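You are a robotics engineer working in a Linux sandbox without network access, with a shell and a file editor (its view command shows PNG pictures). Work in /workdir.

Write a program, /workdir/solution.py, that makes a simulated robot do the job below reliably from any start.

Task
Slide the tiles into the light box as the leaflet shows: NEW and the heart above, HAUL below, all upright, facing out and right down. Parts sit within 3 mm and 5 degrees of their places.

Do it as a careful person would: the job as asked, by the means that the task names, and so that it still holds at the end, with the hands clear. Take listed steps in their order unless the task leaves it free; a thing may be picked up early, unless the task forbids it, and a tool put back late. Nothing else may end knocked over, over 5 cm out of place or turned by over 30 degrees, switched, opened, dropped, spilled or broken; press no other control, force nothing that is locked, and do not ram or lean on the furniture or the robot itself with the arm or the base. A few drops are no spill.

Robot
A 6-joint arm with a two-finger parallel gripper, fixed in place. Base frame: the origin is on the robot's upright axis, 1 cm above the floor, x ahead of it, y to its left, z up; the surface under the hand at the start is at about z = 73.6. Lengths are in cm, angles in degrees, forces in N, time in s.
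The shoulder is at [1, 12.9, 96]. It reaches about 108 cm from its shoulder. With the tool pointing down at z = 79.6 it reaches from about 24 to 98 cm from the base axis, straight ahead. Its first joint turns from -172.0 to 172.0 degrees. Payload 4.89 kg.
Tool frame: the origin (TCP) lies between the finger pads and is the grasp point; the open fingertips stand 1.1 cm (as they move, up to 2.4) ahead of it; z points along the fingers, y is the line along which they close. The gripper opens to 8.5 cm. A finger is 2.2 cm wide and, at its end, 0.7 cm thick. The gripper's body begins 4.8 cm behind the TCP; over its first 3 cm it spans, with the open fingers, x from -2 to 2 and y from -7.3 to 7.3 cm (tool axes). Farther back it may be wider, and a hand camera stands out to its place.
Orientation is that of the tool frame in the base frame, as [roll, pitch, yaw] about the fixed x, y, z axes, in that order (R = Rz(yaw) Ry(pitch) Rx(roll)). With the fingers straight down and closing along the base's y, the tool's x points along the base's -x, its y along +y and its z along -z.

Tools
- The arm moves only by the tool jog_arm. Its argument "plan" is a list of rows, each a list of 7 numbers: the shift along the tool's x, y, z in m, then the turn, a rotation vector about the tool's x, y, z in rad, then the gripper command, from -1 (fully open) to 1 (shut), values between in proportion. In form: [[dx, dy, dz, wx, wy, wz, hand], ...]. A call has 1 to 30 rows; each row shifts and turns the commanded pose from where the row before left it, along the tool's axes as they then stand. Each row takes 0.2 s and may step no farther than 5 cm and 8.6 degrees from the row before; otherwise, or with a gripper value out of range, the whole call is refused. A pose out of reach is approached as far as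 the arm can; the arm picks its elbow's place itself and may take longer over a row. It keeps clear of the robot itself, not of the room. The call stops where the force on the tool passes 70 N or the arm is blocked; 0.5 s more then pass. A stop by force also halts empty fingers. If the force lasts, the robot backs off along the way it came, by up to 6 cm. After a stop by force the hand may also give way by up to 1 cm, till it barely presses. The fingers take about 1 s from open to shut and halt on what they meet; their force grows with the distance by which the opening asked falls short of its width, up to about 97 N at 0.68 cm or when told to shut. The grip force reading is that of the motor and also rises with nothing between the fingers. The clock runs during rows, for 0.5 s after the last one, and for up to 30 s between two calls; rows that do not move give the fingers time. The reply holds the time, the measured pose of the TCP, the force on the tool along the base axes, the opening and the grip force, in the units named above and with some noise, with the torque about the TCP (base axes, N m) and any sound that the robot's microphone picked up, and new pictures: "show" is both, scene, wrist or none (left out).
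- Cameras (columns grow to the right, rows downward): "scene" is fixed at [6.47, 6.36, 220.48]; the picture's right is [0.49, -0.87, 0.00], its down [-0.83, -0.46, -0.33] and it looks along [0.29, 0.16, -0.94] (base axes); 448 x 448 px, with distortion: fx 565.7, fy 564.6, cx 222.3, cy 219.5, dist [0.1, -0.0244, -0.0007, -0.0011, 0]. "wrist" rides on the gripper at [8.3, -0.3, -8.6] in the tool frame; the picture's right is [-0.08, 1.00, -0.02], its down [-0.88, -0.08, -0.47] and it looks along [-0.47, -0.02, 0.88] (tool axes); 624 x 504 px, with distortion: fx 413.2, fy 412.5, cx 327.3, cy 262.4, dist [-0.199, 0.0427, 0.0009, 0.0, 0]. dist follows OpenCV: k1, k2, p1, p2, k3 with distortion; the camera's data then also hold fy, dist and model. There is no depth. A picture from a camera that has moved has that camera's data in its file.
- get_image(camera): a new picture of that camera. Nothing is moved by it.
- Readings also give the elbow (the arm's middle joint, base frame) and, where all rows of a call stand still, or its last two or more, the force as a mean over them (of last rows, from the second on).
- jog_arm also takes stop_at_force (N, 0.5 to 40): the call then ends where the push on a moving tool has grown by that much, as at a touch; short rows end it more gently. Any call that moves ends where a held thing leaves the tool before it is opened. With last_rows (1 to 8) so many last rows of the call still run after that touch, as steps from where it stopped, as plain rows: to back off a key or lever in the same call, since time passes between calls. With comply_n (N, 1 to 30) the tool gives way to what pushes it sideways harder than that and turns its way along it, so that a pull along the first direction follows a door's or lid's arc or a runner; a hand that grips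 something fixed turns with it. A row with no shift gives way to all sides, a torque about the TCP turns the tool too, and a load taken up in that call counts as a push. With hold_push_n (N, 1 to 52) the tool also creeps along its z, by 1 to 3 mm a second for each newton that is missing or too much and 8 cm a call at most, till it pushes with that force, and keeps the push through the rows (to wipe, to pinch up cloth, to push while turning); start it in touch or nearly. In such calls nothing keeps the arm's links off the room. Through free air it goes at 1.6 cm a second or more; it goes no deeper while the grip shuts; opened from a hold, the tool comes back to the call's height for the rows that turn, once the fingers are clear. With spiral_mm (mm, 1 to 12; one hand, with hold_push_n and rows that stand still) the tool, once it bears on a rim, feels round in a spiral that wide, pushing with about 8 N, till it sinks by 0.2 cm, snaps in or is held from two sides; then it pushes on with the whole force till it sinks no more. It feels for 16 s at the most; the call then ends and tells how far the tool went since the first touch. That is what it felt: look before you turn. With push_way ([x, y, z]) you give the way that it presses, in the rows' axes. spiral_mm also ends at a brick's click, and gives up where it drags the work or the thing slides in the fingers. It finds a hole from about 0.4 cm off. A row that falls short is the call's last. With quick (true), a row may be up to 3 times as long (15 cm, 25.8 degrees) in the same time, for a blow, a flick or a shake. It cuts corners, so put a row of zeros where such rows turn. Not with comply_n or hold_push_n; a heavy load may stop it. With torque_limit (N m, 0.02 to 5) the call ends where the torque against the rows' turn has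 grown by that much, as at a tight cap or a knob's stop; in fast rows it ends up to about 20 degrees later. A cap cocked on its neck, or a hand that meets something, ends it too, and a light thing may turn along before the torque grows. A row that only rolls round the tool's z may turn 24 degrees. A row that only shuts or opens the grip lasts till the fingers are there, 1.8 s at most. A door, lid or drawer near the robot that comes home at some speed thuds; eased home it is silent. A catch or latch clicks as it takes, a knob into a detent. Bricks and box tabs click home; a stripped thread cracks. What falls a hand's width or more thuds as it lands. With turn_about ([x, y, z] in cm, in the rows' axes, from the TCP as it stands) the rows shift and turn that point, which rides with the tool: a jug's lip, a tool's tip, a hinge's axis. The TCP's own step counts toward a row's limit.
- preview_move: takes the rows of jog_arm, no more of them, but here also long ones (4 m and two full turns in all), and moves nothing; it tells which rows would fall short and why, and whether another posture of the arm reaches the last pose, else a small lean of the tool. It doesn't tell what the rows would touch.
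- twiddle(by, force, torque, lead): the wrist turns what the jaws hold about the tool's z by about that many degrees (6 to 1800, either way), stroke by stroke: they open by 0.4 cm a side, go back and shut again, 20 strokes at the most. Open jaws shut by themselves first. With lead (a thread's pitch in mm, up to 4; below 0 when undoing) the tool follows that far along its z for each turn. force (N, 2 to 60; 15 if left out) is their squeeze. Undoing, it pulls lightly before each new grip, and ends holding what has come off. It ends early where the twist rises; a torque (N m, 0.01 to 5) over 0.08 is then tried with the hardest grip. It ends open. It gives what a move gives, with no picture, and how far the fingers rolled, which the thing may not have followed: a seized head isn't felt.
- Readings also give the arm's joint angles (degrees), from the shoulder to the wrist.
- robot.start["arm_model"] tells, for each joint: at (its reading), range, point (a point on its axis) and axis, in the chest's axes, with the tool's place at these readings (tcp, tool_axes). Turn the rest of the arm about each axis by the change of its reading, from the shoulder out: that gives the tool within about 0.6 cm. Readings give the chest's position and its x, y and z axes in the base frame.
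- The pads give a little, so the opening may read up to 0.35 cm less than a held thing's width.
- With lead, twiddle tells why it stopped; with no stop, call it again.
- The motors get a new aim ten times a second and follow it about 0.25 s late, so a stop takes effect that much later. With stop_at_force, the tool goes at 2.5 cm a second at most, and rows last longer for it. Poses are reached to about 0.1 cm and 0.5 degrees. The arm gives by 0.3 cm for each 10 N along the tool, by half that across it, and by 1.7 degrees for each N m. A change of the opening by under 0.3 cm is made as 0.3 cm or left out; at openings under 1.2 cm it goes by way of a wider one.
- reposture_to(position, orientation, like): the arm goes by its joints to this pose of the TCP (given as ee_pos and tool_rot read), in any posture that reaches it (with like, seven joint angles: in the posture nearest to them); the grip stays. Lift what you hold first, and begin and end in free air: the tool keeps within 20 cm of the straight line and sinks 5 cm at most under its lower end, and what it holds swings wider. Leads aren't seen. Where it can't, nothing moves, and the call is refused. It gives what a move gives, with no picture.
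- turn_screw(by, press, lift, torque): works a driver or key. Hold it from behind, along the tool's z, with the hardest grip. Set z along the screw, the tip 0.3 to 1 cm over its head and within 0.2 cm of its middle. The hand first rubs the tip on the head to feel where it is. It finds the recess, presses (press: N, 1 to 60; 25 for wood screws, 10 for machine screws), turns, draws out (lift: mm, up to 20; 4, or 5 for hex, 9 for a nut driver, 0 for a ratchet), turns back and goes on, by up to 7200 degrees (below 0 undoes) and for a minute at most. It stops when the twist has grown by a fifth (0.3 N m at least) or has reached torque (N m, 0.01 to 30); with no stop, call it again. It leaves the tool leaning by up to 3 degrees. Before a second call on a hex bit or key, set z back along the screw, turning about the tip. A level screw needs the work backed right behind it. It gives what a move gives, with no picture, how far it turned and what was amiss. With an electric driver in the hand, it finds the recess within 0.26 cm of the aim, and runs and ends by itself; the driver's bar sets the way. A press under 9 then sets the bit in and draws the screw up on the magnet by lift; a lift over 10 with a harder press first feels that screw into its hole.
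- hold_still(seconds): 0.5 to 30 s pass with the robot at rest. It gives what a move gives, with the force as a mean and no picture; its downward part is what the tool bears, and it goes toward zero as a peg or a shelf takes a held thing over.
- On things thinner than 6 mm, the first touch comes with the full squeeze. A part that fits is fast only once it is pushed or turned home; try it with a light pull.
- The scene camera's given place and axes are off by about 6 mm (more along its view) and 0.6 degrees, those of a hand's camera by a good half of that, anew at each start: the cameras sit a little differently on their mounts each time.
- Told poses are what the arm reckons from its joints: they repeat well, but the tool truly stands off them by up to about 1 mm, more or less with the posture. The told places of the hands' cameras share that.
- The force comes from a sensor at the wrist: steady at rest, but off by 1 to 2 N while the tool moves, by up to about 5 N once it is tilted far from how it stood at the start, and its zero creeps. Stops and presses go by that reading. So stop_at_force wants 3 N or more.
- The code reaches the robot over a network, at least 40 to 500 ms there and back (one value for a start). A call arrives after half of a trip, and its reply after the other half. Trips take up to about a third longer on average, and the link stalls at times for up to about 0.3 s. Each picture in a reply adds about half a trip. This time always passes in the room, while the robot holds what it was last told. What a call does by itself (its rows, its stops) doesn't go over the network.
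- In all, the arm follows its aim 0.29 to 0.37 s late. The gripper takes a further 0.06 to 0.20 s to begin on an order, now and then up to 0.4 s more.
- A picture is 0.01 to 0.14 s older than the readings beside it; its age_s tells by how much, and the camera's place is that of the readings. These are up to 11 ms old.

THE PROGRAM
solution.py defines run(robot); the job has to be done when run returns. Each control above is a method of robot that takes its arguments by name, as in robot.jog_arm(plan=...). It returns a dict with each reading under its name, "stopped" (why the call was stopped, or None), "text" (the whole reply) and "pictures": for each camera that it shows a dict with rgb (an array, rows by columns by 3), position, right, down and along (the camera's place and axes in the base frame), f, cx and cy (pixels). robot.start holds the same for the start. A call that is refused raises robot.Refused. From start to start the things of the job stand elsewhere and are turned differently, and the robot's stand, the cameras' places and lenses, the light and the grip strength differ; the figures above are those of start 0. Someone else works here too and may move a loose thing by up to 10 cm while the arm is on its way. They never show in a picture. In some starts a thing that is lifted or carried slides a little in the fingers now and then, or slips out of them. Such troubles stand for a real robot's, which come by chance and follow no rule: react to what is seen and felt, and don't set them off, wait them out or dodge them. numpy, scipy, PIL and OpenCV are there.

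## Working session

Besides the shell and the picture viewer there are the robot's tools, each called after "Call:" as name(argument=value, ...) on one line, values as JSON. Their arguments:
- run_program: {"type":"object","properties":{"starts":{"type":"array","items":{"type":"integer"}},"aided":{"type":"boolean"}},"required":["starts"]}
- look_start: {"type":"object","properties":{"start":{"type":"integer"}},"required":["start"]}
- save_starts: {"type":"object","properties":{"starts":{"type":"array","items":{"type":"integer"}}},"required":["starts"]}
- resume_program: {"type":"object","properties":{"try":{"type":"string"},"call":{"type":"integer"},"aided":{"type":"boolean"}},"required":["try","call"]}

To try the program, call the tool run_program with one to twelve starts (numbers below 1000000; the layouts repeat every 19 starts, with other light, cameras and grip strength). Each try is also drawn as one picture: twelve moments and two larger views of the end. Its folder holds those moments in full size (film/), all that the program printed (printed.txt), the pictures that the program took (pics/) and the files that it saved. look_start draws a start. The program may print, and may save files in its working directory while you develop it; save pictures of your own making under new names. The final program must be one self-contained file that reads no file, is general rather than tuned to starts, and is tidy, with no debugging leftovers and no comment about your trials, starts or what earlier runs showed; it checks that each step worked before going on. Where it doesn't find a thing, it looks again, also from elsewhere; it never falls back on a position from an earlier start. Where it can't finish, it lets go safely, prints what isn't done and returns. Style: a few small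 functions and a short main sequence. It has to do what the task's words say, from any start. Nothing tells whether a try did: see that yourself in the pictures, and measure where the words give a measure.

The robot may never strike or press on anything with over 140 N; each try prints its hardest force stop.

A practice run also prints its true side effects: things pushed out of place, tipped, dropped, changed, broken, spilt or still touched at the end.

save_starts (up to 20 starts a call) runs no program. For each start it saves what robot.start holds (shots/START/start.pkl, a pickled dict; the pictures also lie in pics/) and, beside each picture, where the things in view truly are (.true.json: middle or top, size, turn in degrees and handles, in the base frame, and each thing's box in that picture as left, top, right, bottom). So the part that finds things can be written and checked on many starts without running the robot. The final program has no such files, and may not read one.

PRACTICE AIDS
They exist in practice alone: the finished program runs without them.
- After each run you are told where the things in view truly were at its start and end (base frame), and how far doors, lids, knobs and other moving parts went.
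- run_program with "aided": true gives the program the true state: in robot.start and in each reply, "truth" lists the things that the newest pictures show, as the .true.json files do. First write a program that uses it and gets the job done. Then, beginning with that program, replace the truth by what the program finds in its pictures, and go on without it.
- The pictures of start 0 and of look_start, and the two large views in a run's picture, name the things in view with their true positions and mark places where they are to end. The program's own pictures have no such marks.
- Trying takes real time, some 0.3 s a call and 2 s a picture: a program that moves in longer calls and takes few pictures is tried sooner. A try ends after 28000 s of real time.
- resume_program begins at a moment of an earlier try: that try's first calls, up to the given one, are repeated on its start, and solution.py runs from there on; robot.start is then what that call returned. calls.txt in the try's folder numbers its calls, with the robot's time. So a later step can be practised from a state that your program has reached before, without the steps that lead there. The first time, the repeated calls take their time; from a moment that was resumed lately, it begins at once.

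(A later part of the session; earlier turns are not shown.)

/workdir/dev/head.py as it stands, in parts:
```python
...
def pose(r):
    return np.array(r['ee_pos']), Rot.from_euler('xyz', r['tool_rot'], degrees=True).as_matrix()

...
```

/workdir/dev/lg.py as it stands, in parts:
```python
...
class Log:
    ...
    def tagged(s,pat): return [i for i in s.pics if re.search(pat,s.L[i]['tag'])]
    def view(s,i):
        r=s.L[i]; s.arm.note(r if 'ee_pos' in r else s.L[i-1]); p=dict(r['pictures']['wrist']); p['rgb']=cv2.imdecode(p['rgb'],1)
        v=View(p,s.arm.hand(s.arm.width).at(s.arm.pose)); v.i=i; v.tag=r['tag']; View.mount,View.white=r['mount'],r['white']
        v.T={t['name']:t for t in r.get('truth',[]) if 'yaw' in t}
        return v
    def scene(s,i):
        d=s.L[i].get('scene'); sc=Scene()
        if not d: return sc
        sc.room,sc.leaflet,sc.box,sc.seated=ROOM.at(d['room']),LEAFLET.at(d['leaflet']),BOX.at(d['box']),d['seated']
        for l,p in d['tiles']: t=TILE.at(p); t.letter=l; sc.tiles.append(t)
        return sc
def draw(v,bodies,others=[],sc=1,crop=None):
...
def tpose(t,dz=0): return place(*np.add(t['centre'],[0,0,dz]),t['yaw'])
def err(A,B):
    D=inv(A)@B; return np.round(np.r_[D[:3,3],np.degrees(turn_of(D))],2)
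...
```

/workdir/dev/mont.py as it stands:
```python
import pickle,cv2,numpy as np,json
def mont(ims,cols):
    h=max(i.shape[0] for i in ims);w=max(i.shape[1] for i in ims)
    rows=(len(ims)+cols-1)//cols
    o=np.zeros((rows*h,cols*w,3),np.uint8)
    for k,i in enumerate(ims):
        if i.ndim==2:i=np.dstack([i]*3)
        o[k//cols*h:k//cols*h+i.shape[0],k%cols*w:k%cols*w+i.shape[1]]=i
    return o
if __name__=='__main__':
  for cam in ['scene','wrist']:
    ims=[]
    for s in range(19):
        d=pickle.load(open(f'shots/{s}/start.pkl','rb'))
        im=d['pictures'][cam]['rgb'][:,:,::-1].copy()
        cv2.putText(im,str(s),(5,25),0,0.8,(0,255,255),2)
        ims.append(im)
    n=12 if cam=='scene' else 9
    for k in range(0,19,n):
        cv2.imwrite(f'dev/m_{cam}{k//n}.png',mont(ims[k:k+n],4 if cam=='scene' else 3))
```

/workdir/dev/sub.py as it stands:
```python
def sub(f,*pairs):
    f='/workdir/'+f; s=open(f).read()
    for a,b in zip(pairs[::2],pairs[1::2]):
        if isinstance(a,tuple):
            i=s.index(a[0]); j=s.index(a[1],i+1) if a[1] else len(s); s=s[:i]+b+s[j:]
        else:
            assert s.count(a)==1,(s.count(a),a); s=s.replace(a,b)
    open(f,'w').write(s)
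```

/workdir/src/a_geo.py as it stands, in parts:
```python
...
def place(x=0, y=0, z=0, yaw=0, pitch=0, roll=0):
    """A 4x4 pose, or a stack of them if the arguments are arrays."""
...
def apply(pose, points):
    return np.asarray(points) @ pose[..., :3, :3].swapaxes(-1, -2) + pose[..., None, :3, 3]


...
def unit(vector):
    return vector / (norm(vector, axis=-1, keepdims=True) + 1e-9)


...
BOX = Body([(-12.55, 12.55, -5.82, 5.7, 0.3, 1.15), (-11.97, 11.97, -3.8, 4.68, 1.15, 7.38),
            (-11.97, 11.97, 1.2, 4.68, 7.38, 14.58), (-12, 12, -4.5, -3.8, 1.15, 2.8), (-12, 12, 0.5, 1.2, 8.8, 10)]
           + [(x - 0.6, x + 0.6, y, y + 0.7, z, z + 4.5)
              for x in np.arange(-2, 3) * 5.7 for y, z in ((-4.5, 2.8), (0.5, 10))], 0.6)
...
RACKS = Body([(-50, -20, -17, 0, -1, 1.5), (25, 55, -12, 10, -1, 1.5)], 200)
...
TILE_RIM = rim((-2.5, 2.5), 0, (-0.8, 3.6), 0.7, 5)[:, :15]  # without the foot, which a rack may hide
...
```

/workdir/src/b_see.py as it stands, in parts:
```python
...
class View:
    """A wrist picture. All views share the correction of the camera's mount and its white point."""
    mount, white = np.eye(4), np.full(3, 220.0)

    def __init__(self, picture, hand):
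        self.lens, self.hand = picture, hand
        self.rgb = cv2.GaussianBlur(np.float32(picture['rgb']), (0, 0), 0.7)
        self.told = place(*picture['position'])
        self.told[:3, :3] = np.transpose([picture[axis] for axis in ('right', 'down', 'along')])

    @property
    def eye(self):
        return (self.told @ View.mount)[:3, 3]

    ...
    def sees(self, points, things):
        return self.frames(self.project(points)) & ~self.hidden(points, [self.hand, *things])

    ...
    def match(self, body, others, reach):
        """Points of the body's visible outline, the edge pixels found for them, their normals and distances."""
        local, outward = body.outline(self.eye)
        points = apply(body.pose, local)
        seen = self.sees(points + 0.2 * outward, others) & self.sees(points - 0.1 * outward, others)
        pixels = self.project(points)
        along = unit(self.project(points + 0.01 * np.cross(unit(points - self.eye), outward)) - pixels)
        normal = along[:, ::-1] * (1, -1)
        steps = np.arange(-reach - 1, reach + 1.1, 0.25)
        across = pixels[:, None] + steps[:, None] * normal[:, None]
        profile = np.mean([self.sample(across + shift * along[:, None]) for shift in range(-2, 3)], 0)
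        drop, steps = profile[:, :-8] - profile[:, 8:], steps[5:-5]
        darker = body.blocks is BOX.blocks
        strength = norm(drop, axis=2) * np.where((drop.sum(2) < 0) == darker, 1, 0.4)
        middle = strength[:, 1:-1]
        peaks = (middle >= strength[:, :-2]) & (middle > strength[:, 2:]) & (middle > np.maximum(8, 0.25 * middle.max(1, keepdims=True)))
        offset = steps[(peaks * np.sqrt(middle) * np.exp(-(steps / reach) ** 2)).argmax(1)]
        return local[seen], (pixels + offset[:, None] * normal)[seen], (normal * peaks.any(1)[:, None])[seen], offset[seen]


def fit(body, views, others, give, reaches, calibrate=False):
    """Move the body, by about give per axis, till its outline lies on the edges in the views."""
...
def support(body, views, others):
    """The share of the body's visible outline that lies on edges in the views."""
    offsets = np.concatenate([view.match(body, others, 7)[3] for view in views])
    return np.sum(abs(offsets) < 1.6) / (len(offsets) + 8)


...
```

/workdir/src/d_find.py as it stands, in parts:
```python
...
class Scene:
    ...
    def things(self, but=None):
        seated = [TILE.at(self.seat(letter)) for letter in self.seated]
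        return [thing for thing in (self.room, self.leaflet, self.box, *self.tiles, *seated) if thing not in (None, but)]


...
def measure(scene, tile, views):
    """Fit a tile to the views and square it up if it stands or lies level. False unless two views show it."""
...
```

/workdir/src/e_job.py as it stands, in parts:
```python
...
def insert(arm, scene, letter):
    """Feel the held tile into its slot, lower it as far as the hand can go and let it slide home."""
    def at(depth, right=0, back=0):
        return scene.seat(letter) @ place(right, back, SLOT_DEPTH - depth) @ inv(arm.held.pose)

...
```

View /workdir/dev/a.png

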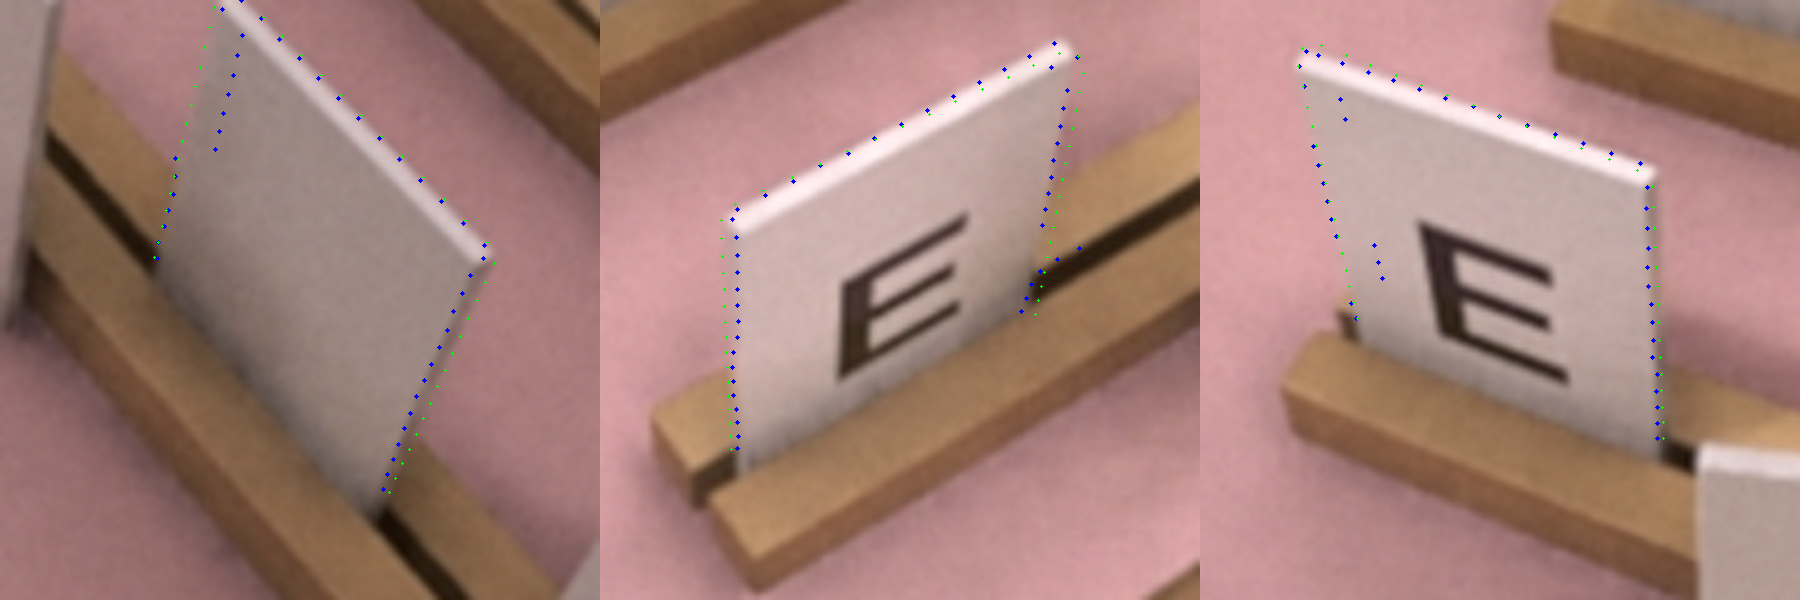

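```bash
cd /workdir && python3 - <<'EOF'
import sys; sys.path.insert(0,'dev')
from sub import sub
sub('src/b_see.py',("        drop, steps = profile[:, :-8]","        middle = strength"),'''        dark = body.blocks is BOX.blocks
        if not dark:  # a white thing differs from its background in hue more surely than in brightness
            profile = 130 * np.log(profile + View.OFF)
            profile += View.K * (profile - profile.mean(2, keepdims=True))
        drop, steps = profile[:, :-8] - profile[:, 8:], steps[5:-5]
        shade = drop.mean(2, keepdims=True)
        strength = norm(drop - 0.6 * shade * ((shade < 0) != dark), axis=2)
''',"    mount, white = np.eye(4), np.full(3, 220.0)\n","    mount, white = np.eye(4), np.full(3, 220.0)\n    K, OFF = 4, 20\n")
EOF
cat > dev/g2.py <<'EOF'
from lg import *
# build benchmark cases
cases=[]
for run in sorted(glob.glob('/workdir/runs/011_*')):
    if not os.path.exists(run+'/log.pkl'): continue
    G=Log(os.path.basename(run)); ids=G.tagged('look_round'); seen=[]
    for a,b in zip(ids,ids[1:]):
        if b-a>4: continue
        pa,pb=[np.array(G.L[i]['pictures']['wrist']['position']) for i in (a,b)]
        if abs(pa[2]-pb[2])>3 or any(norm(pa-s)<2 for s in seen): continue
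        seen.append(pa); vs=[G.view(a),G.view(b)]; S=G.scene(a)
        for t in S.tiles:
            if all(v.sees(apply(t.pose,TILE_RIM[2]),S.things(t)).all() for v in vs) and norm(pa-t.pose[:3,3])<36:
                T=[x for n,x in vs[0].T.items() if 'tile' in n and norm(x['centre']-t.pose[:3,3])<1 and x['tilt']==0]
                if T: cases.append((G.run,vs,S,t,T[0],View.mount,View.white))
print(len(cases))
for K,OFF in eval(sys.argv[1]):
    View.K,View.OFF=K,OFF; E=[];SU=[];OK=[];NEG=[]; rng=np.random.default_rng(0)
    for run,vs,S,t,T,View.mount,View.white in cases:
        p0=t.pose; P=tpose(T); t.pose=P@place(*rng.normal(size=6)*(.12,.12,.1,2,0,0))
        OK.append(measure(S,t,vs)); E.append(err(P,t.pose)); oth=S.things(t)+[RACKS.at(S.room.pose)]; SU.append([support(t,[v],oth) for v in vs])
        t.pose=P@place(*(unit(rng.normal(size=2))*rng.uniform(2,4)),0,rng.normal()*15); fit(t,vs,oth,(.5,.5,.3,4,2,2),(8,5,3)); 
        if min(norm(x['centre']-t.pose[:3,3]) for x in vs[0].T.values())>1: NEG.append(min(support(t,[v],oth) for v in vs))
        t.pose=p0
    E=np.array(E)[OK]; SU=np.array(SU).min(1)
    print(K,OFF,'ok %.3f'%np.mean(OK),'sup pct',np.percentile(SU[OK],[1,5,10,50]),'neg',np.percentile(NEG,[50,90,99,100]),'mean',E.mean(0)[:3],'rms',np.sqrt((E**2).mean(0)),'max',abs(E).max(0),flush=True)
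EOF
cd dev && (python3 g2.py "[(0,200),(2,20),(4,20)]" > o1.txt & python3 g2.py "[(7,20),(4,60),(7,60)]" > o2.txt; wait; cat o1.txt o2.txt)
```

```text
190
0 200 ok 0.689 sup pct [0.61 0.63 0.65 0.76] neg [0.1  0.25 0.38 0.45] mean [-0.01  0.   -0.03] rms [0.09 0.09 0.11 0.88 0.57 0.87] max [0.31 0.53 0.59 8.08 5.89 4.64]
2 20 ok 0.947 sup pct [0.64 0.65 0.68 0.81] neg [0.17 0.33 0.44 0.51] mean [-0.01  0.   -0.01] rms [0.08 0.07 0.09 0.43 0.37 0.68] max [0.25 0.39 0.58 5.83 4.93 3.7 ]
4 20 ok 0.942 sup pct [0.65 0.65 0.69 0.81] neg [0.19 0.34 0.42 0.46] mean [-0.01  0.   -0.  ] rms [0.08 0.07 0.09 0.45 0.39 0.58] max [0.23 0.33 0.63 4.83 4.07 3.09]
190
7 20 ok 0.947 sup pct [0.63 0.66 0.72 0.83] neg [0.26 0.41 0.53 0.57] mean [-0.01  0.    0.  ] rms [0.08 0.07 0.09 0.38 0.34 0.5 ] max [0.23 0.23 0.65 3.71 3.35 2.19]
4 60 ok 0.953 sup pct [0.62 0.65 0.7  0.81] neg [0.15 0.3  0.41 0.47] mean [-0.    0.   -0.01] rms [0.08 0.07 0.09 0.45 0.38 0.63] max [0.23 0.28 0.61 4.87 4.   3.18]
7 60 ok 0.953 sup pct [0.64 0.65 0.69 0.83] neg [0.2  0.36 0.43 0.45] mean [-0.    0.01 -0.01] rms [0.08 0.06 0.09 0.41 0.36 0.56] max [0.23 0.25 0.62 4.17 3.53 3.15]
```

```bash
cd /workdir/dev && cat >> g2.py <<'EOF'
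ims=[]
for run,vs,S,t,T,View.mount,View.white in cases:
    p0=t.pose; P=tpose(T); t.pose=P.copy(); ok=measure(S,t,vs); oth=S.things(t)+[RACKS.at(S.room.pose)]; e=err(P,t.pose)
    if not ok: fit(t,vs,oth,(.5,.5,.3,4,2,2),(8,5,3))
    if not ok or abs(e[2])>.3 or abs(e[3:5]).max()>1:
        print(run,vs[0].i,T['name'],ok,err(P,t.pose),[round(support(t,[v],oth),2) for v in vs]); ims+=[draw(v,[t],oth,2,(t.pose[:3,3],140)) for v in vs]
    t.pose=p0
cv2.imwrite('a.png',mont(ims[:30],6))
EOF
python3 g2.py "[(6,50)]"
```

```text
190
6 50 ok 0.947 sup pct [0.64 0.65 0.71 0.83] neg [0.18 0.34 0.44 0.45] mean [-0.01  0.   -0.01] rms [0.08 0.07 0.09 0.43 0.37 0.57] max [0.23 0.26 0.63 4.51 3.75 3.07]
011_start1 191 letter a tile True [-0.16 -0.38  0.1  -5.84  2.65  0.76] [0.77, 0.79]
011_start1 444 letter t tile False [ 0.29 -0.02 -0.29  0.18  0.04  0.55] [0.62, 0.85]
011_start1 553 letter o tile True [0.28 0.06 0.61 0.   0.   0.37] [0.8, 0.79]
011_start1 746 letter u tile True [-0.17  0.22 -0.04  3.92  3.35 -2.43] [0.83, 0.85]
011_start15 566 letter l tile False [-0.27 -0.18 -0.19  0.14  0.64 -0.06] [0.59, 0.85]
011_start17 46 letter l tile False [-0.16 -0.15  0.38  0.29 -0.27  3.72] [0.66, 0.54]
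011_start17 111 letter l tile False [-0.13 -0.08 -0.   -0.94  0.23  1.46] [0.83, 0.61]
011_start17 652 letter o tile False [ 0.06 -0.12 -0.01 -0.35 -1.46  0.23] [0.85, 0.05]
011_start5 39 letter h tile True [ 0.02 -0.04  0.63  0.    0.   -0.2 ] [0.82, 0.77]
```

View /workdir/dev/a.png

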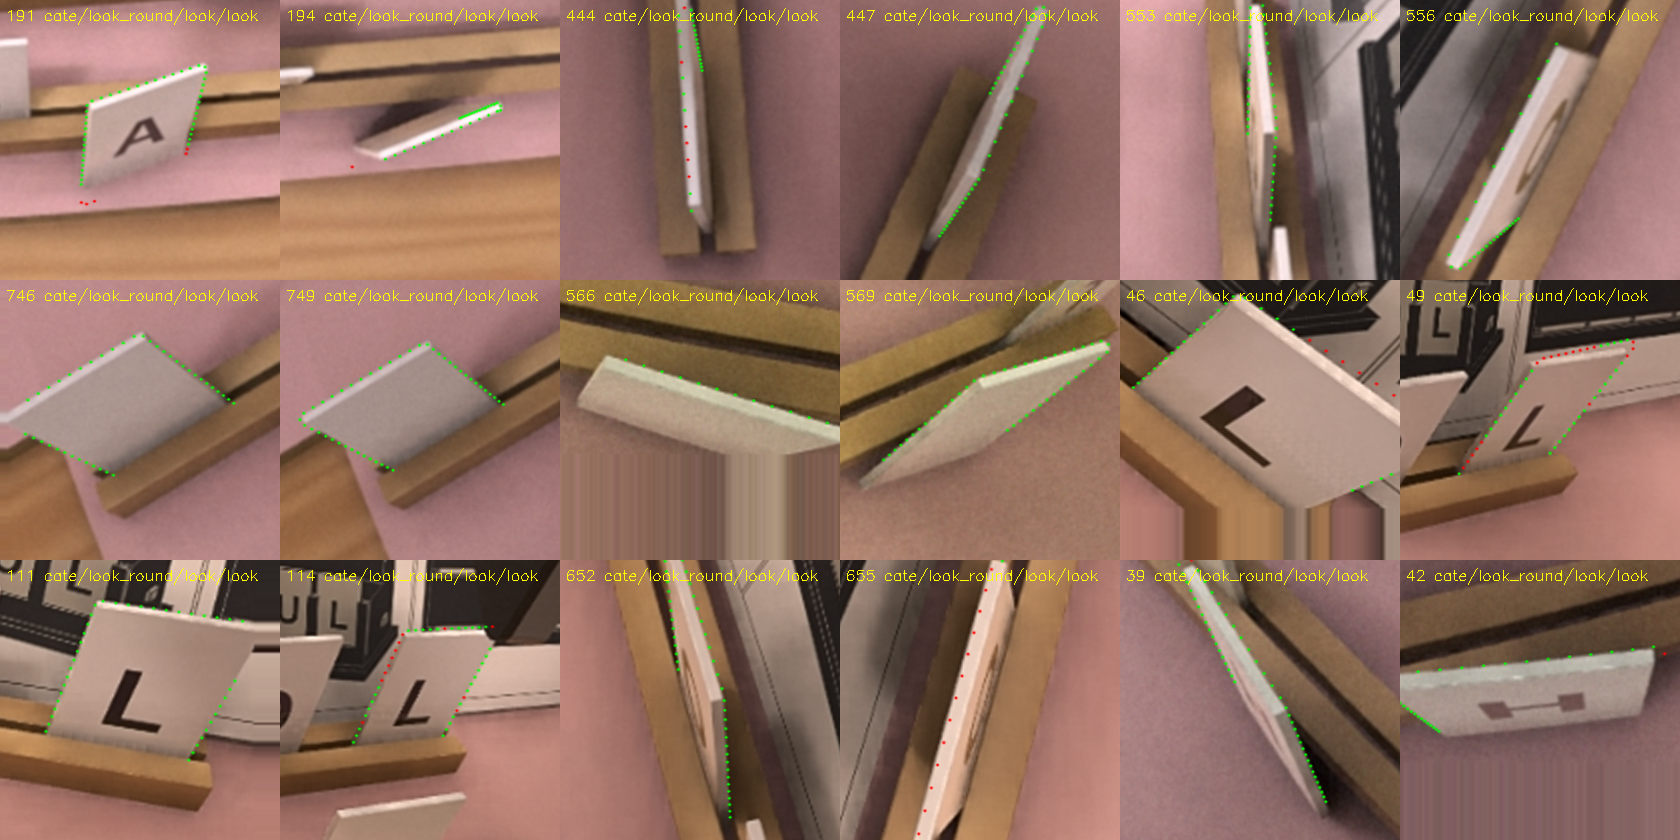

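```bash
cd /workdir && for s in 5 15 10 17 8; do echo == $s; grep -E 'insert/go .*stopped|boxsup| insert | read |SETBACK| plan |short by' runs/011_start$s/trace.txt | grep -v 'not in sight' | sed -e 's/array//g; s/  */ /g' | cut -c1-170; done
```

```text
== 5
 101.7 43 plan ('N', ([47.26, 1.44, 3.71, 0. , 0. , -2.65]), False, 0.3, ([ 0.34, 0. , -0.94]), ([-1.16, 0. , 3.86])) [0s]
 143.3 63 plan ('N', ([ 19.94, -26.98, 2.81, 0. , 0. , 0.13]), True, 0.3, ([ 0., 0., -1.]), ([0., 0., 4.])) [0s]
 167.8 76 boxsup 0.92 [0.02 0.06 0.09]
 174.4 78 insert/go 19 [41.84, 48.44, 97.34] [179.9, 0.0, 142.9] [-0.1, 0.1, 0.5] 0.3 stopped in row 16: the force on the tool changed b 
 185.5 85 boxsup 0.91 [ 0.03 -0.01 0.05]
 190.3 88 insert (True, ('N',)) [1s]
 195.7 91 read [(0.89, 'N', -0.15), (0.73, 'H', -0.15)]
 239.3 108 plan ('E', ([ 29.99, 1.21, 3.72, 0. , 0. , 177.53]), True, 0.3, ([-0., 0., -1.]), ([0., 0., 4.])) [0s]
 267.9 122 boxsup 0.91 [-0.02 -0.05 0.02]
 277.8 125 insert/go 10 [46.4, 44.95, 93.66] [179.8, 0.2, -37.1] [-0.9, -0.7, 0.8] 0.3 stopped in row 9: the force on the tool changed by 
 279.0 128 boxsup 0.88 [-0.02 -0.04 0.01]
 283.8 131 insert (True, ('E',)) [1s]
 289.4 134 read [(0.9, 'E', -0.1), (0.73, 'L', -0.15)]
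 298.1 140 plan ('W', ([ -42.23, -6.58, 3.74, 0. , 0. , -175.91]), True, 0.3, ([ 0., 0., -1.]), ([0., 0., 4.])) [0s]
 327.8 154 boxsup 0.9 [-0.05 0.01 0.16]
 334.3 156 insert/go 19 [50.89, 41.58, 97.43] [179.8, 0.0, 143.0] [-0.4, -0.2, 0.8] 0.3 stopped in row 15: the force on the tool changed b 
 345.4 163 boxsup 0.86 [-0.01 -0.01 0.03]
 350.4 166 insert (True, ('W',)) [1s]
 355.8 169 read [(0.89, 'W', -0.2), (0.54, 'A', -0.2)]
 364.4 175 plan ('heart', ([ -34.04, -15.02, 3.7 , 0. , 0. , -179.71]), True, 0.3, ([ 0., 0., -1.]), ([0., 0., 4.])) [0s]
 393.8 189 boxsup 0.88 [-0.03 -0.02 0.14]
 405.2 195 boxsup 0.83 [0.03 0. 0.03]
 410.2 198 insert (True, ('heart',)) [1s]
 415.6 201 read [(0.93, 'heart', -0.05), (0.61, 'U', 0.25)]
 425.0 207 plan ('H', ([37.66, -8.57, 3.71, 0. , 0. , -8.92]), True, 0.3, ([ 0., 0., -1.]), ([0., 0., 4.])) [0s]
 447.2 219 SETBACK the tile is not in the fingers
 482.5 237 plan ('H', ([ 37.71, -6.34, 1.69, -90. , 0. , 0.35]), False, 5, ([0. , 0.94, 0.34]), ([ 0. , -1.91, -2.5 ])) [3s]
 523.8 257 plan ('H', ([ 19.92, -26.94, -0.66, -90. , 0. , -0.58]), False, 5, ([ 0. , 0.71, -0.71]), ([ 0. , -1.83, 3.25])) [0s]
 601.9 301 plan ('H', ([ 20.1 , -23.04, -0.62, -90. , -0. , 0.33]), False, 5, ([ 0. , 0.71, -0.71]), ([ 0. , -1.83, 3.25])) [0s]
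 641.7 321 plan ('H', ([ 20.06, -27.08, 2.83, 0. , 0. , 0.08]), True, 0.3, ([ 0., 0., -1.]), ([0., 0., 4.])) [0s]
 667.1 334 SETBACK the tile is not in the fingers
 699.2 352 plan ('H', ([ -6.16, -19.44, 0.67, -106.04, 0. , -167.79]), False, 5, ([-0. , 0.94, -0.34]), ([ 0. , -1.91, 2.5 ])) [2s]
1065.8 554 plan (None, ([ 20.15, -31.03, -0.68, 90. , 0. , -177.4 ]), False, 5, ([-0. , -0.71, -0.71]), ([0. , 1.83, 3.25])) [0s]
1120.6 578 plan ('H', ([ 20.03, -26.88, 2.8 , 0. , 0. , 0.16]), True, 0.3, ([ 0., 0., -1.]), ([0., 0., 4.])) [0s]
1144.9 591 boxsup 0.91 [-0.01 -0.06 0.07]
1152.3 593 insert/go 19 [38.76, 44.48, 90.1] [-179.9, 0.2, 142.7] [-0.6, -0.5, 0.3] 0.3 stopped in row 15: the force on the tool changed b 
1162.2 600 boxsup 0.86 [ 0.02 -0.01 -0.05]
1167.7 603 insert (True, ('H',)) [1s]
1173.0 606 read [(0.92, 'H', -0.1), (0.76, 'N', -0.15)]
1183.1 612 plan ('A', ([ -27.02, -4.49, 3.73, 0. , 0. , -179.83]), True, 0.3, ([-0., 0., -1.]), ([0., 0., 4.])) [0s]
1211.6 626 boxsup 0.92 [-0.03 -0.11 0.04]
1218.9 628 insert/go 19 [43.3, 41.03, 90.09] [-179.8, 0.0, -37.1] [-0.8, -0.5, -0.2] 0.3 stopped in row 16: the force on the tool changed b 
1228.8 635 boxsup 0.78 [ 0. -0.1 0.01]
1234.3 638 insert (True, ('A',)) [1s]
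1239.9 641 read [(0.9, 'A', -0.1), (0.53, 'W', -0.05)]
1249.5 647 plan ('U', ([ 30.38, -6.43, 3.71, 0. , 0. , -179.72]), True, 0.3, ([-0., 0., -1.]), ([0., 0., 4.])) [0s]
1277.4 661 boxsup 0.91 [-0.01 -0.12 0.03]
1284.8 663 insert/go 19 [47.96, 37.55, 90.1] [-179.9, 0.1, -36.9] [-0.9, 0.1, -0.2] 0.3 stopped in row 16: the force on the tool changed b 
1294.7 670 boxsup 0.85 [-0.03 -0.11 -0.01]
1300.1 673 insert (True, ('U',)) [1s]
1305.6 676 read [(0.91, 'U', -0.2), (0.7, 'O', -0.2)]
1314.8 682 plan ('L', ([ -42.98, -13.01, 3.76, 0. , 0. , -179.25]), True, 0.3, ([ 0., 0., -1.]), ([0., 0., 4.])) [0s]
1343.8 696 boxsup 0.89 [-0.01 -0.11 0.14]
1351.1 698 insert/go 19 [52.46, 34.04, 90.22] [179.8, -0.1, 142.7] [-1.2, 0.3, -0.9] 0.3 stopped in row 15: the force on the tool changed b 
1361.1 705 boxsup 0.74 [ 0.34 -0.06 -0.37]
1364.0 706 insert (False, ('L',)) [1s]
1488.2 759 plan ('L', ([ 19.96, -27.05, 2.84, 0. , 0. , 0.46]), True, 0.3, ([ 0., 0., -1.]), ([0., 0., 4.])) [0s]
1511.5 772 boxsup 0.91 [-0.04 -0.04 0.24]
1522.5 778 boxsup 0.74 [ 0.09 -0.04 -0.08]
1527.9 781 insert (True, ('L',)) [0s]
1533.2 784 read [(0.93, 'L', -0.05), (0.66, 'U', -0.1)]
== 15
 106.7 43 plan ('N', ([-43.07, -4.55, 3.72, 0. , 0. , 0.36]), True, 0.3, ([-0., 0., -1.]), ([0., 0., 4.])) [0s]
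 132.4 56 boxsup 0.86 [-0.08 -0.01 0.03]
 138.7 58 insert/go 19 [45.11, 39.62, 98.74] [-179.8, 0.3, -49.3] [0.4, -0.2, 0.9] 0.26 stopped in row 15: the force on the tool changed b 
 149.4 65 boxsup 0.85 [-0.12 -0.01 -0.04]
 154.2 68 insert (True, ('N',)) [0s]
 159.4 71 read [(0.88, 'N', -0.05), (0.72, 'H', -0.05)]
 179.2 80 plan ('E', ([ -27.06, -4.49, 3.66, 0. , 0. , -179.88]), True, 0.3, ([-0., 0., -1.]), ([0., 0., 4.])) [0s]
 206.4 94 boxsup 0.88 [-0.01 -0.02 -0. ]
 212.6 96 insert/go 19 [48.82, 35.23, 98.86] [-179.8, 0.5, -49.2] [-0.2, -0.3, 0.7] 0.26 stopped in row 14: the force on the tool changed b 
 223.2 103 boxsup 0.86 [ 0.01 -0.04 -0.04]
 228.2 106 insert (True, ('E',)) [1s]
 233.4 109 read [(0.89, 'E', -0.05), (0.71, 'L', -0.1)]
 354.9 156 plan ('W', ([ 30.53, -6.47, 3.64, 0. , 0. , -179.49]), True, 0.3, ([-0., 0., -1.]), ([0., 0., 4.])) [0s]
 382.5 170 boxsup 0.87 [ 0.07 -0. -0.03]
 388.5 172 insert/go 19 [52.48, 30.93, 98.93] [-179.6, 0.6, -49.1] [-0.7, -0.2, 1.2] 0.26 stopped in row 13: the force on the tool changed b 
 399.2 179 boxsup 0.86 [ 0.04 -0.07 -0.07]
 404.1 182 insert (True, ('W',)) [1s]
 409.4 185 read [(0.88, 'W', -0.15), (0.52, 'A', -0.2)]
 825.6 378 plan ('heart', ([-43.04, -13.01, 3.63, 0. , 0. , 179.72]), True, 0.3, ([ 0., 0., -1.]), ([0., 0., 4.])) [0s]
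 855.1 392 boxsup 0.89 [ 0.16 -0.04 -0.02]
 861.6 394 insert/go 19 [56.26, 26.65, 98.41] [179.9, -0.5, 130.3] [0.1, 0.5, 0.3] 0.26 stopped in row 15: the force on the tool changed b 
 872.5 401 boxsup 0.81 [ 0.18 -0.08 -0.06]
 877.4 404 insert (True, ('heart',)) [1s]
 882.9 407 read [(0.92, 'heart', -0.05), (0.59, 'U', 0.25)]
1139.0 527 plan ('H', ([-35.07, -12.97, 3.64, 0. , 0. , -0.09]), True, 0.3, ([-0., 0., -1.]), ([0., 0., 4.])) [0s]
1163.3 540 boxsup 0.88 [ 0.03 -0.09 0.07]
1169.7 542 insert/go 19 [41.25, 36.32, 92.18] [179.7, 0.6, -49.2] [0.4, 0.1, 0.7] 0.26 stopped in row 11: the force on the tool changed b 
1174.8 545 insert/go 19 [41.21, 36.29, 92.19] [-179.7, 0.6, -49.7] [-0.1, 0.3, 0.5] 0.26 stopped in row 11: the force on the tool changed b 
1179.8 548 insert/go 19 [41.22, 36.31, 92.19] [-179.7, 0.6, -49.2] [0.1, -0.1, 0.6] 0.26 stopped in row 11: the force on the tool changed b 
1184.8 551 insert/go 19 [41.24, 36.25, 92.2] [-179.6, 0.6, -49.1] [0.0, -0.2, 0.9] 0.26 stopped in row 10: the force on the tool changed b 
1194.2 558 boxsup 0.71 [ 0.02 -0.09 0.06]
1199.7 561 insert (True, ('H',)) [1s]
1205.0 564 read [(0.91, 'H', 0.0), (0.75, 'N', -0.05)]
1215.0 570 plan ('A', ([29.58, 1.09, 3.67, 0. , 0. , 19.5 ]), True, 0.3, ([ 0., 0., -1.]), ([0., 0., 4.])) [0s]
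1238.5 583 boxsup 0.91 [ 0.11 -0.09 0.03]
1245.2 585 insert/go 19 [44.91, 32.09, 91.84] [-180.0, -0.5, 130.7] [-0.1, -0.4, 0.9] 0.26 stopped in row 12: the force on the tool changed b 
1254.7 592 boxsup 0.77 [ 0.09 -0.09 0.03]
1259.8 595 insert (True, ('A',)) [0s]
1265.3 598 read [(0.93, 'A', 0.0), (0.56, 'W', 0.05)]
1276.0 604 plan ('U', ([46.46, 3.55, 3.69, 0. , 0. , 0.41]), False, 0.3, ([ 0.34, 0. , -0.94]), ([-1.16, 0. , 3.86])) [0s]
1317.9 624 plan ('U', ([ 20.04, -27.03, 2.74, 0. , 0. , 0.01]), True, 0.3, ([ 0., 0., -1.]), ([0., 0., 4.])) [0s]
1340.7 637 boxsup 0.9 [ 0.1 -0.11 0.04]
1347.6 639 insert/go 19 [48.62, 27.71, 91.59] [-179.7, -0.5, 130.3] [0.5, -0.1, 0.9] 0.26 stopped in row 13: the force on the tool changed b 
1357.1 646 boxsup 0.78 [ 0.02 -0.11 0.03]
1362.4 649 insert (True, ('U',)) [0s]
1367.9 652 read [(0.91, 'U', -0.1), (0.7, 'O', -0.1)]
1492.9 712 plan ('L', ([ 38.65, -8.82, 3.65, 0. , 0. , 173.25]), True, 0.3, ([-0., 0., -1.]), ([0., 0., 4.])) [0s]
1520.3 726 boxsup 0.89 [ 0.1 -0.11 0.01]
1527.5 728 insert/go 19 [52.41, 23.31, 91.21] [-179.7, 0.4, -49.4] [0.3, -0.1, 1.1] 0.26 stopped in row 15: the force on the tool changed b 
1537.2 735 boxsup 0.83 [-0.02 -0.09 0.03]
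1542.3 738 insert (True, ('L',)) [1s]
1547.6 741 read [(0.91, 'L', -0.1), (0.65, 'U', -0.15)]
== 10
 3.3 1 survey/go 19 [28.44, 33.14, 110.17] [-179.7, 11.6, -126.0] [0.1, 0.0, -0.2] 8.52 row 12 (row 12: the arm would meet the robot's body; short by 2.2 cm and 3.0 degre
 6.2 4 survey/go 5 [28.5, 33.22, 110.16] [-179.8, 11.6, -126.0] [0.6, -0.5, 0.1] 8.52 row 1 (row 1: the arm would meet the robot's body; short by 3.4 cm and 3.0 degrees)
 543.5 208 plan ('N', ([-27.03, -6.96, 3.49, 0. , 0. , -2.21]), True, 0.3, ([ 0., 0., -1.]), ([0., 0., 4.])) [0s]
 569.6 221 boxsup 0.9 [-0.02 -0. 0.07]
 577.1 223 insert/go 19 [48.83, 52.12, 96.94] [179.7, -0.3, 142.9] [0.5, 0.6, 0.7] 0.28 stopped in row 16: the force on the tool changed b 
 589.1 230 boxsup 0.83 [-0.05 -0. 0. ]
 594.9 233 insert (True, ('N',)) [0s]
 600.6 236 read [(0.89, 'N', -0.1), (0.73, 'H', -0.1)]
 611.8 242 plan ('E', ([ 30.43, -6.49, 3.54, 0. , 0. , -179.6 ]), True, 0.3, ([-0., 0., -1.]), ([0., 0., 4.])) [0s]
 643.3 256 boxsup 0.83 [0.02 0.03 0.04]
 650.8 258 insert/go 19 [53.37, 48.68, 96.97] [-179.8, 0.0, -37.1] [0.0, 0.9, 0.8] 0.28 stopped in row 15: the force on the tool changed b 
 662.7 265 boxsup 0.84 [ 0. -0. -0.06]
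 668.8 268 insert (True, ('E',)) [1s]
 674.8 271 read [(0.89, 'E', -0.05), (0.72, 'L', -0.1)]
1792.3 743 plan ('W', ([ -43.09, -12.99, 3.53, 0. , 0. , -179.68]), True, 0.3, ([ 0., 0., -1.]), ([0., 0., 4.])) [0s]
1825.0 757 boxsup 0.89 [-0.05 -0.02 0.09]
1837.5 763 boxsup 0.84 [-0.02 0.01 -0. ]
1843.3 766 insert (True, ('W',)) [1s]
1849.0 769 read [(0.88, 'W', -0.1), (0.52, 'A', -0.1)]
1859.0 775 plan ('heart', ([-34.85, -15.52, 3.55, 0. , 0. , 161.02]), True, 0.3, ([ 0., 0., -1.]), ([0., 0., 4.])) [0s]
1889.6 788 boxsup 0.89 [-0.03 0.02 0.1 ]
1902.3 794 boxsup 0.82 [-0.02 0.02 0.02]
1908.2 797 insert (True, ('heart',)) [1s]
1913.8 800 read [(0.93, 'heart', 0.0), (0.6, 'U', 0.3)]
1924.0 806 plan ('H', ([ 30.3 , 0.91, 3.54, 0. , 0. , -175.16]), True, 0.3, ([-0., 0., -1.]), ([0., 0., 4.])) [0s]
1954.9 820 boxsup 0.86 [-0.04 0. -0.02]
1963.2 822 insert/go 19 [45.77, 48.14, 89.77] [-179.9, -0.1, -37.2] [0.8, -0.7, 0.5] 0.28 stopped in row 16: the force on the tool changed b 
1974.1 829 boxsup 0.76 [-0.1 -0.02 -0.14]
1980.2 832 insert (True, ('H',)) [1s]
1986.0 835 read [(0.92, 'H', -0.05), (0.76, 'N', -0.1)]
1995.9 841 plan ('A', ([ -43.09, -4.49, 3.52, 0. , 0. , -179.99]), True, 0.3, ([ 0., 0., -1.]), ([0., 0., 4.])) [0s]
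2028.5 855 boxsup 0.89 [-0.05 -0.07 0.12]
2036.7 857 insert/go 19 [50.33, 44.67, 89.84] [179.8, 0.1, 142.7] [0.3, -1.1, 0.8] 0.28 stopped in row 15: the force on the tool changed b 
2047.6 864 boxsup 0.83 [-0.08 -0.02 -0.22]
2053.6 867 insert (True, ('A',)) [1s]
2059.3 870 read [(0.89, 'A', -0.05), (0.52, 'W', 0.05)]
2096.6 888 plan ('U', ([38.4 , -6.5 , 3.54, 0. , 0. , 0.27]), True, 0.3, ([ 0., 0., -1.]), ([0., 0., 4.])) [0s]
2124.3 901 boxsup 0.86 [-0.03 -0.03 0.08]
2136.5 907 boxsup 0.76 [ 0. -0.03 0. ]
2142.7 910 insert (True, ('U',)) [0s]
2148.4 913 read [(0.91, 'U', -0.05), (0.7, 'O', -0.05)]
2160.0 919 plan ('L', ([ 46.83, 1.56, 3.53, 0. , 0. , -173.49]), False, 0.3, ([-0.5 , 0. , -0.87]), ([1.7 , 0. , 3.68])) [0s]
2222.9 941 plan ('L', ([ 20.05, -27.02, 2.62, 0. , 0. , 0.42]), True, 0.3, ([ 0., 0., -1.]), ([0., 0., 4.])) [0s]
2249.0 954 boxsup 0.88 [ 0.01 -0.03 0.08]
2257.2 956 insert/go 19 [59.44, 37.81, 89.73] [-180.0, -0.1, 143.1] [-0.4, -0.6, 0.2] 0.28 stopped in row 16: the force on the tool changed b 
2268.0 963 boxsup 0.78 [ 0.05 0.01 -0.05]
2274.2 966 insert (True, ('L',)) [0s]
2279.8 969 read [(0.91, 'L', -0.1), (0.65, 'U', -0.15)]
== 17
 218.6 80 plan ('N', ([ -42.97, -4.49, 3.64, 0. , 0. , -179.83]), True, 0.3, ([ 0., 0., -1.]), ([0., 0., 4.])) [0s]
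 251.3 94 boxsup 0.92 [0.05 0.02 0.16]
 258.0 96 insert/go 19 [63.93, 48.45, 96.76] [-179.9, -0.9, 54.6] [0.1, -0.2, 1.0] 0.28 stopped in row 15: the force on the tool changed b 
 269.2 103 boxsup 0.87 [ 0.06 -0.01 0.07]
 274.2 106 insert (True, ('N',)) [1s]
 280.2 109 read [(0.91, 'N', -0.15), (0.75, 'H', -0.15)]
 290.6 115 plan ('E', ([ -42.96, -12.97, 3.61, 0. , 0. , -179.84]), True, 0.3, ([ 0., 0., -1.]), ([0., 0., 4.])) [0s]
 323.2 129 boxsup 0.91 [-0.08 -0. 0.16]
 330.0 131 insert/go 19 [60.52, 43.88, 96.61] [-179.8, -0.6, 54.1] [-0.3, 0.6, 0.3] 0.28 stopped in row 15: the force on the tool changed b 
 341.2 138 boxsup 0.87 [-0.11 -0.07 0.04]
 346.2 141 insert (True, ('E',)) [1s]
 352.2 144 read [(0.93, 'E', -0.2), (0.75, 'L', -0.25)]
 641.8 245 plan ('W', ([ 30.52, 3.53, 3.64, 0. , 0. , -179.71]), True, 0.3, ([-0., 0., -1.]), ([0., 0., 4.])) [0s]
 667.5 258 boxsup 0.89 [-0.07 -0.13 0.02]
 674.5 260 insert/go 19 [57.3, 39.28, 96.43] [179.7, 0.5, -125.5] [0.2, 0.2, 0.7] 0.28 stopped in row 16: the force on the tool changed b 
 685.7 267 boxsup 0.83 [-0.06 -0.15 -0.06]
 690.7 270 insert (True, ('W',)) [1s]
 696.3 273 read [(0.9, 'W', -0.3), (0.56, 'A', -0.3)]
 699.7 276 read [(0.91, 'W', -0.3), (0.57, 'A', -0.3)]
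4406.4 1970 SETBACK W could not be fitted
== 8
1780.6 661 plan ('N', ([ 38.37, -6.57, 3.76, 0. , 0. , 179.4 ]), True, 0.3, ([-0., 0., -1.]), ([0., 0., 4.])) [0s]
1806.5 673 SETBACK the tile is not in the fingers
2726.8 979 plan ('N', ([ 38.45, -6.27, 3.67, 4.44, 0. , 179.92]), True, 0.3, ([-0., 0., -1.]), ([0., 0., 4.])) [0s]
2760.2 993 boxsup 0.78 [-0.08 0.02 -0.05]
2771.0 999 boxsup 0.79 [-0.06 0.01 -0.08]
2776.1 1002 insert (True, ('N',)) [1s]
2781.2 1005 read [(0.89, 'N', 0.0), (0.73, 'H', 0.0)]
2833.1 1026 plan ('E', ([ -43.03, -4.48, 3.73, 0. , 0. , -179.81]), True, 0.3, ([ 0., 0., -1.]), ([0., 0., 4.])) [0s]
2858.2 1039 SETBACK the tile is not in the fingers
```

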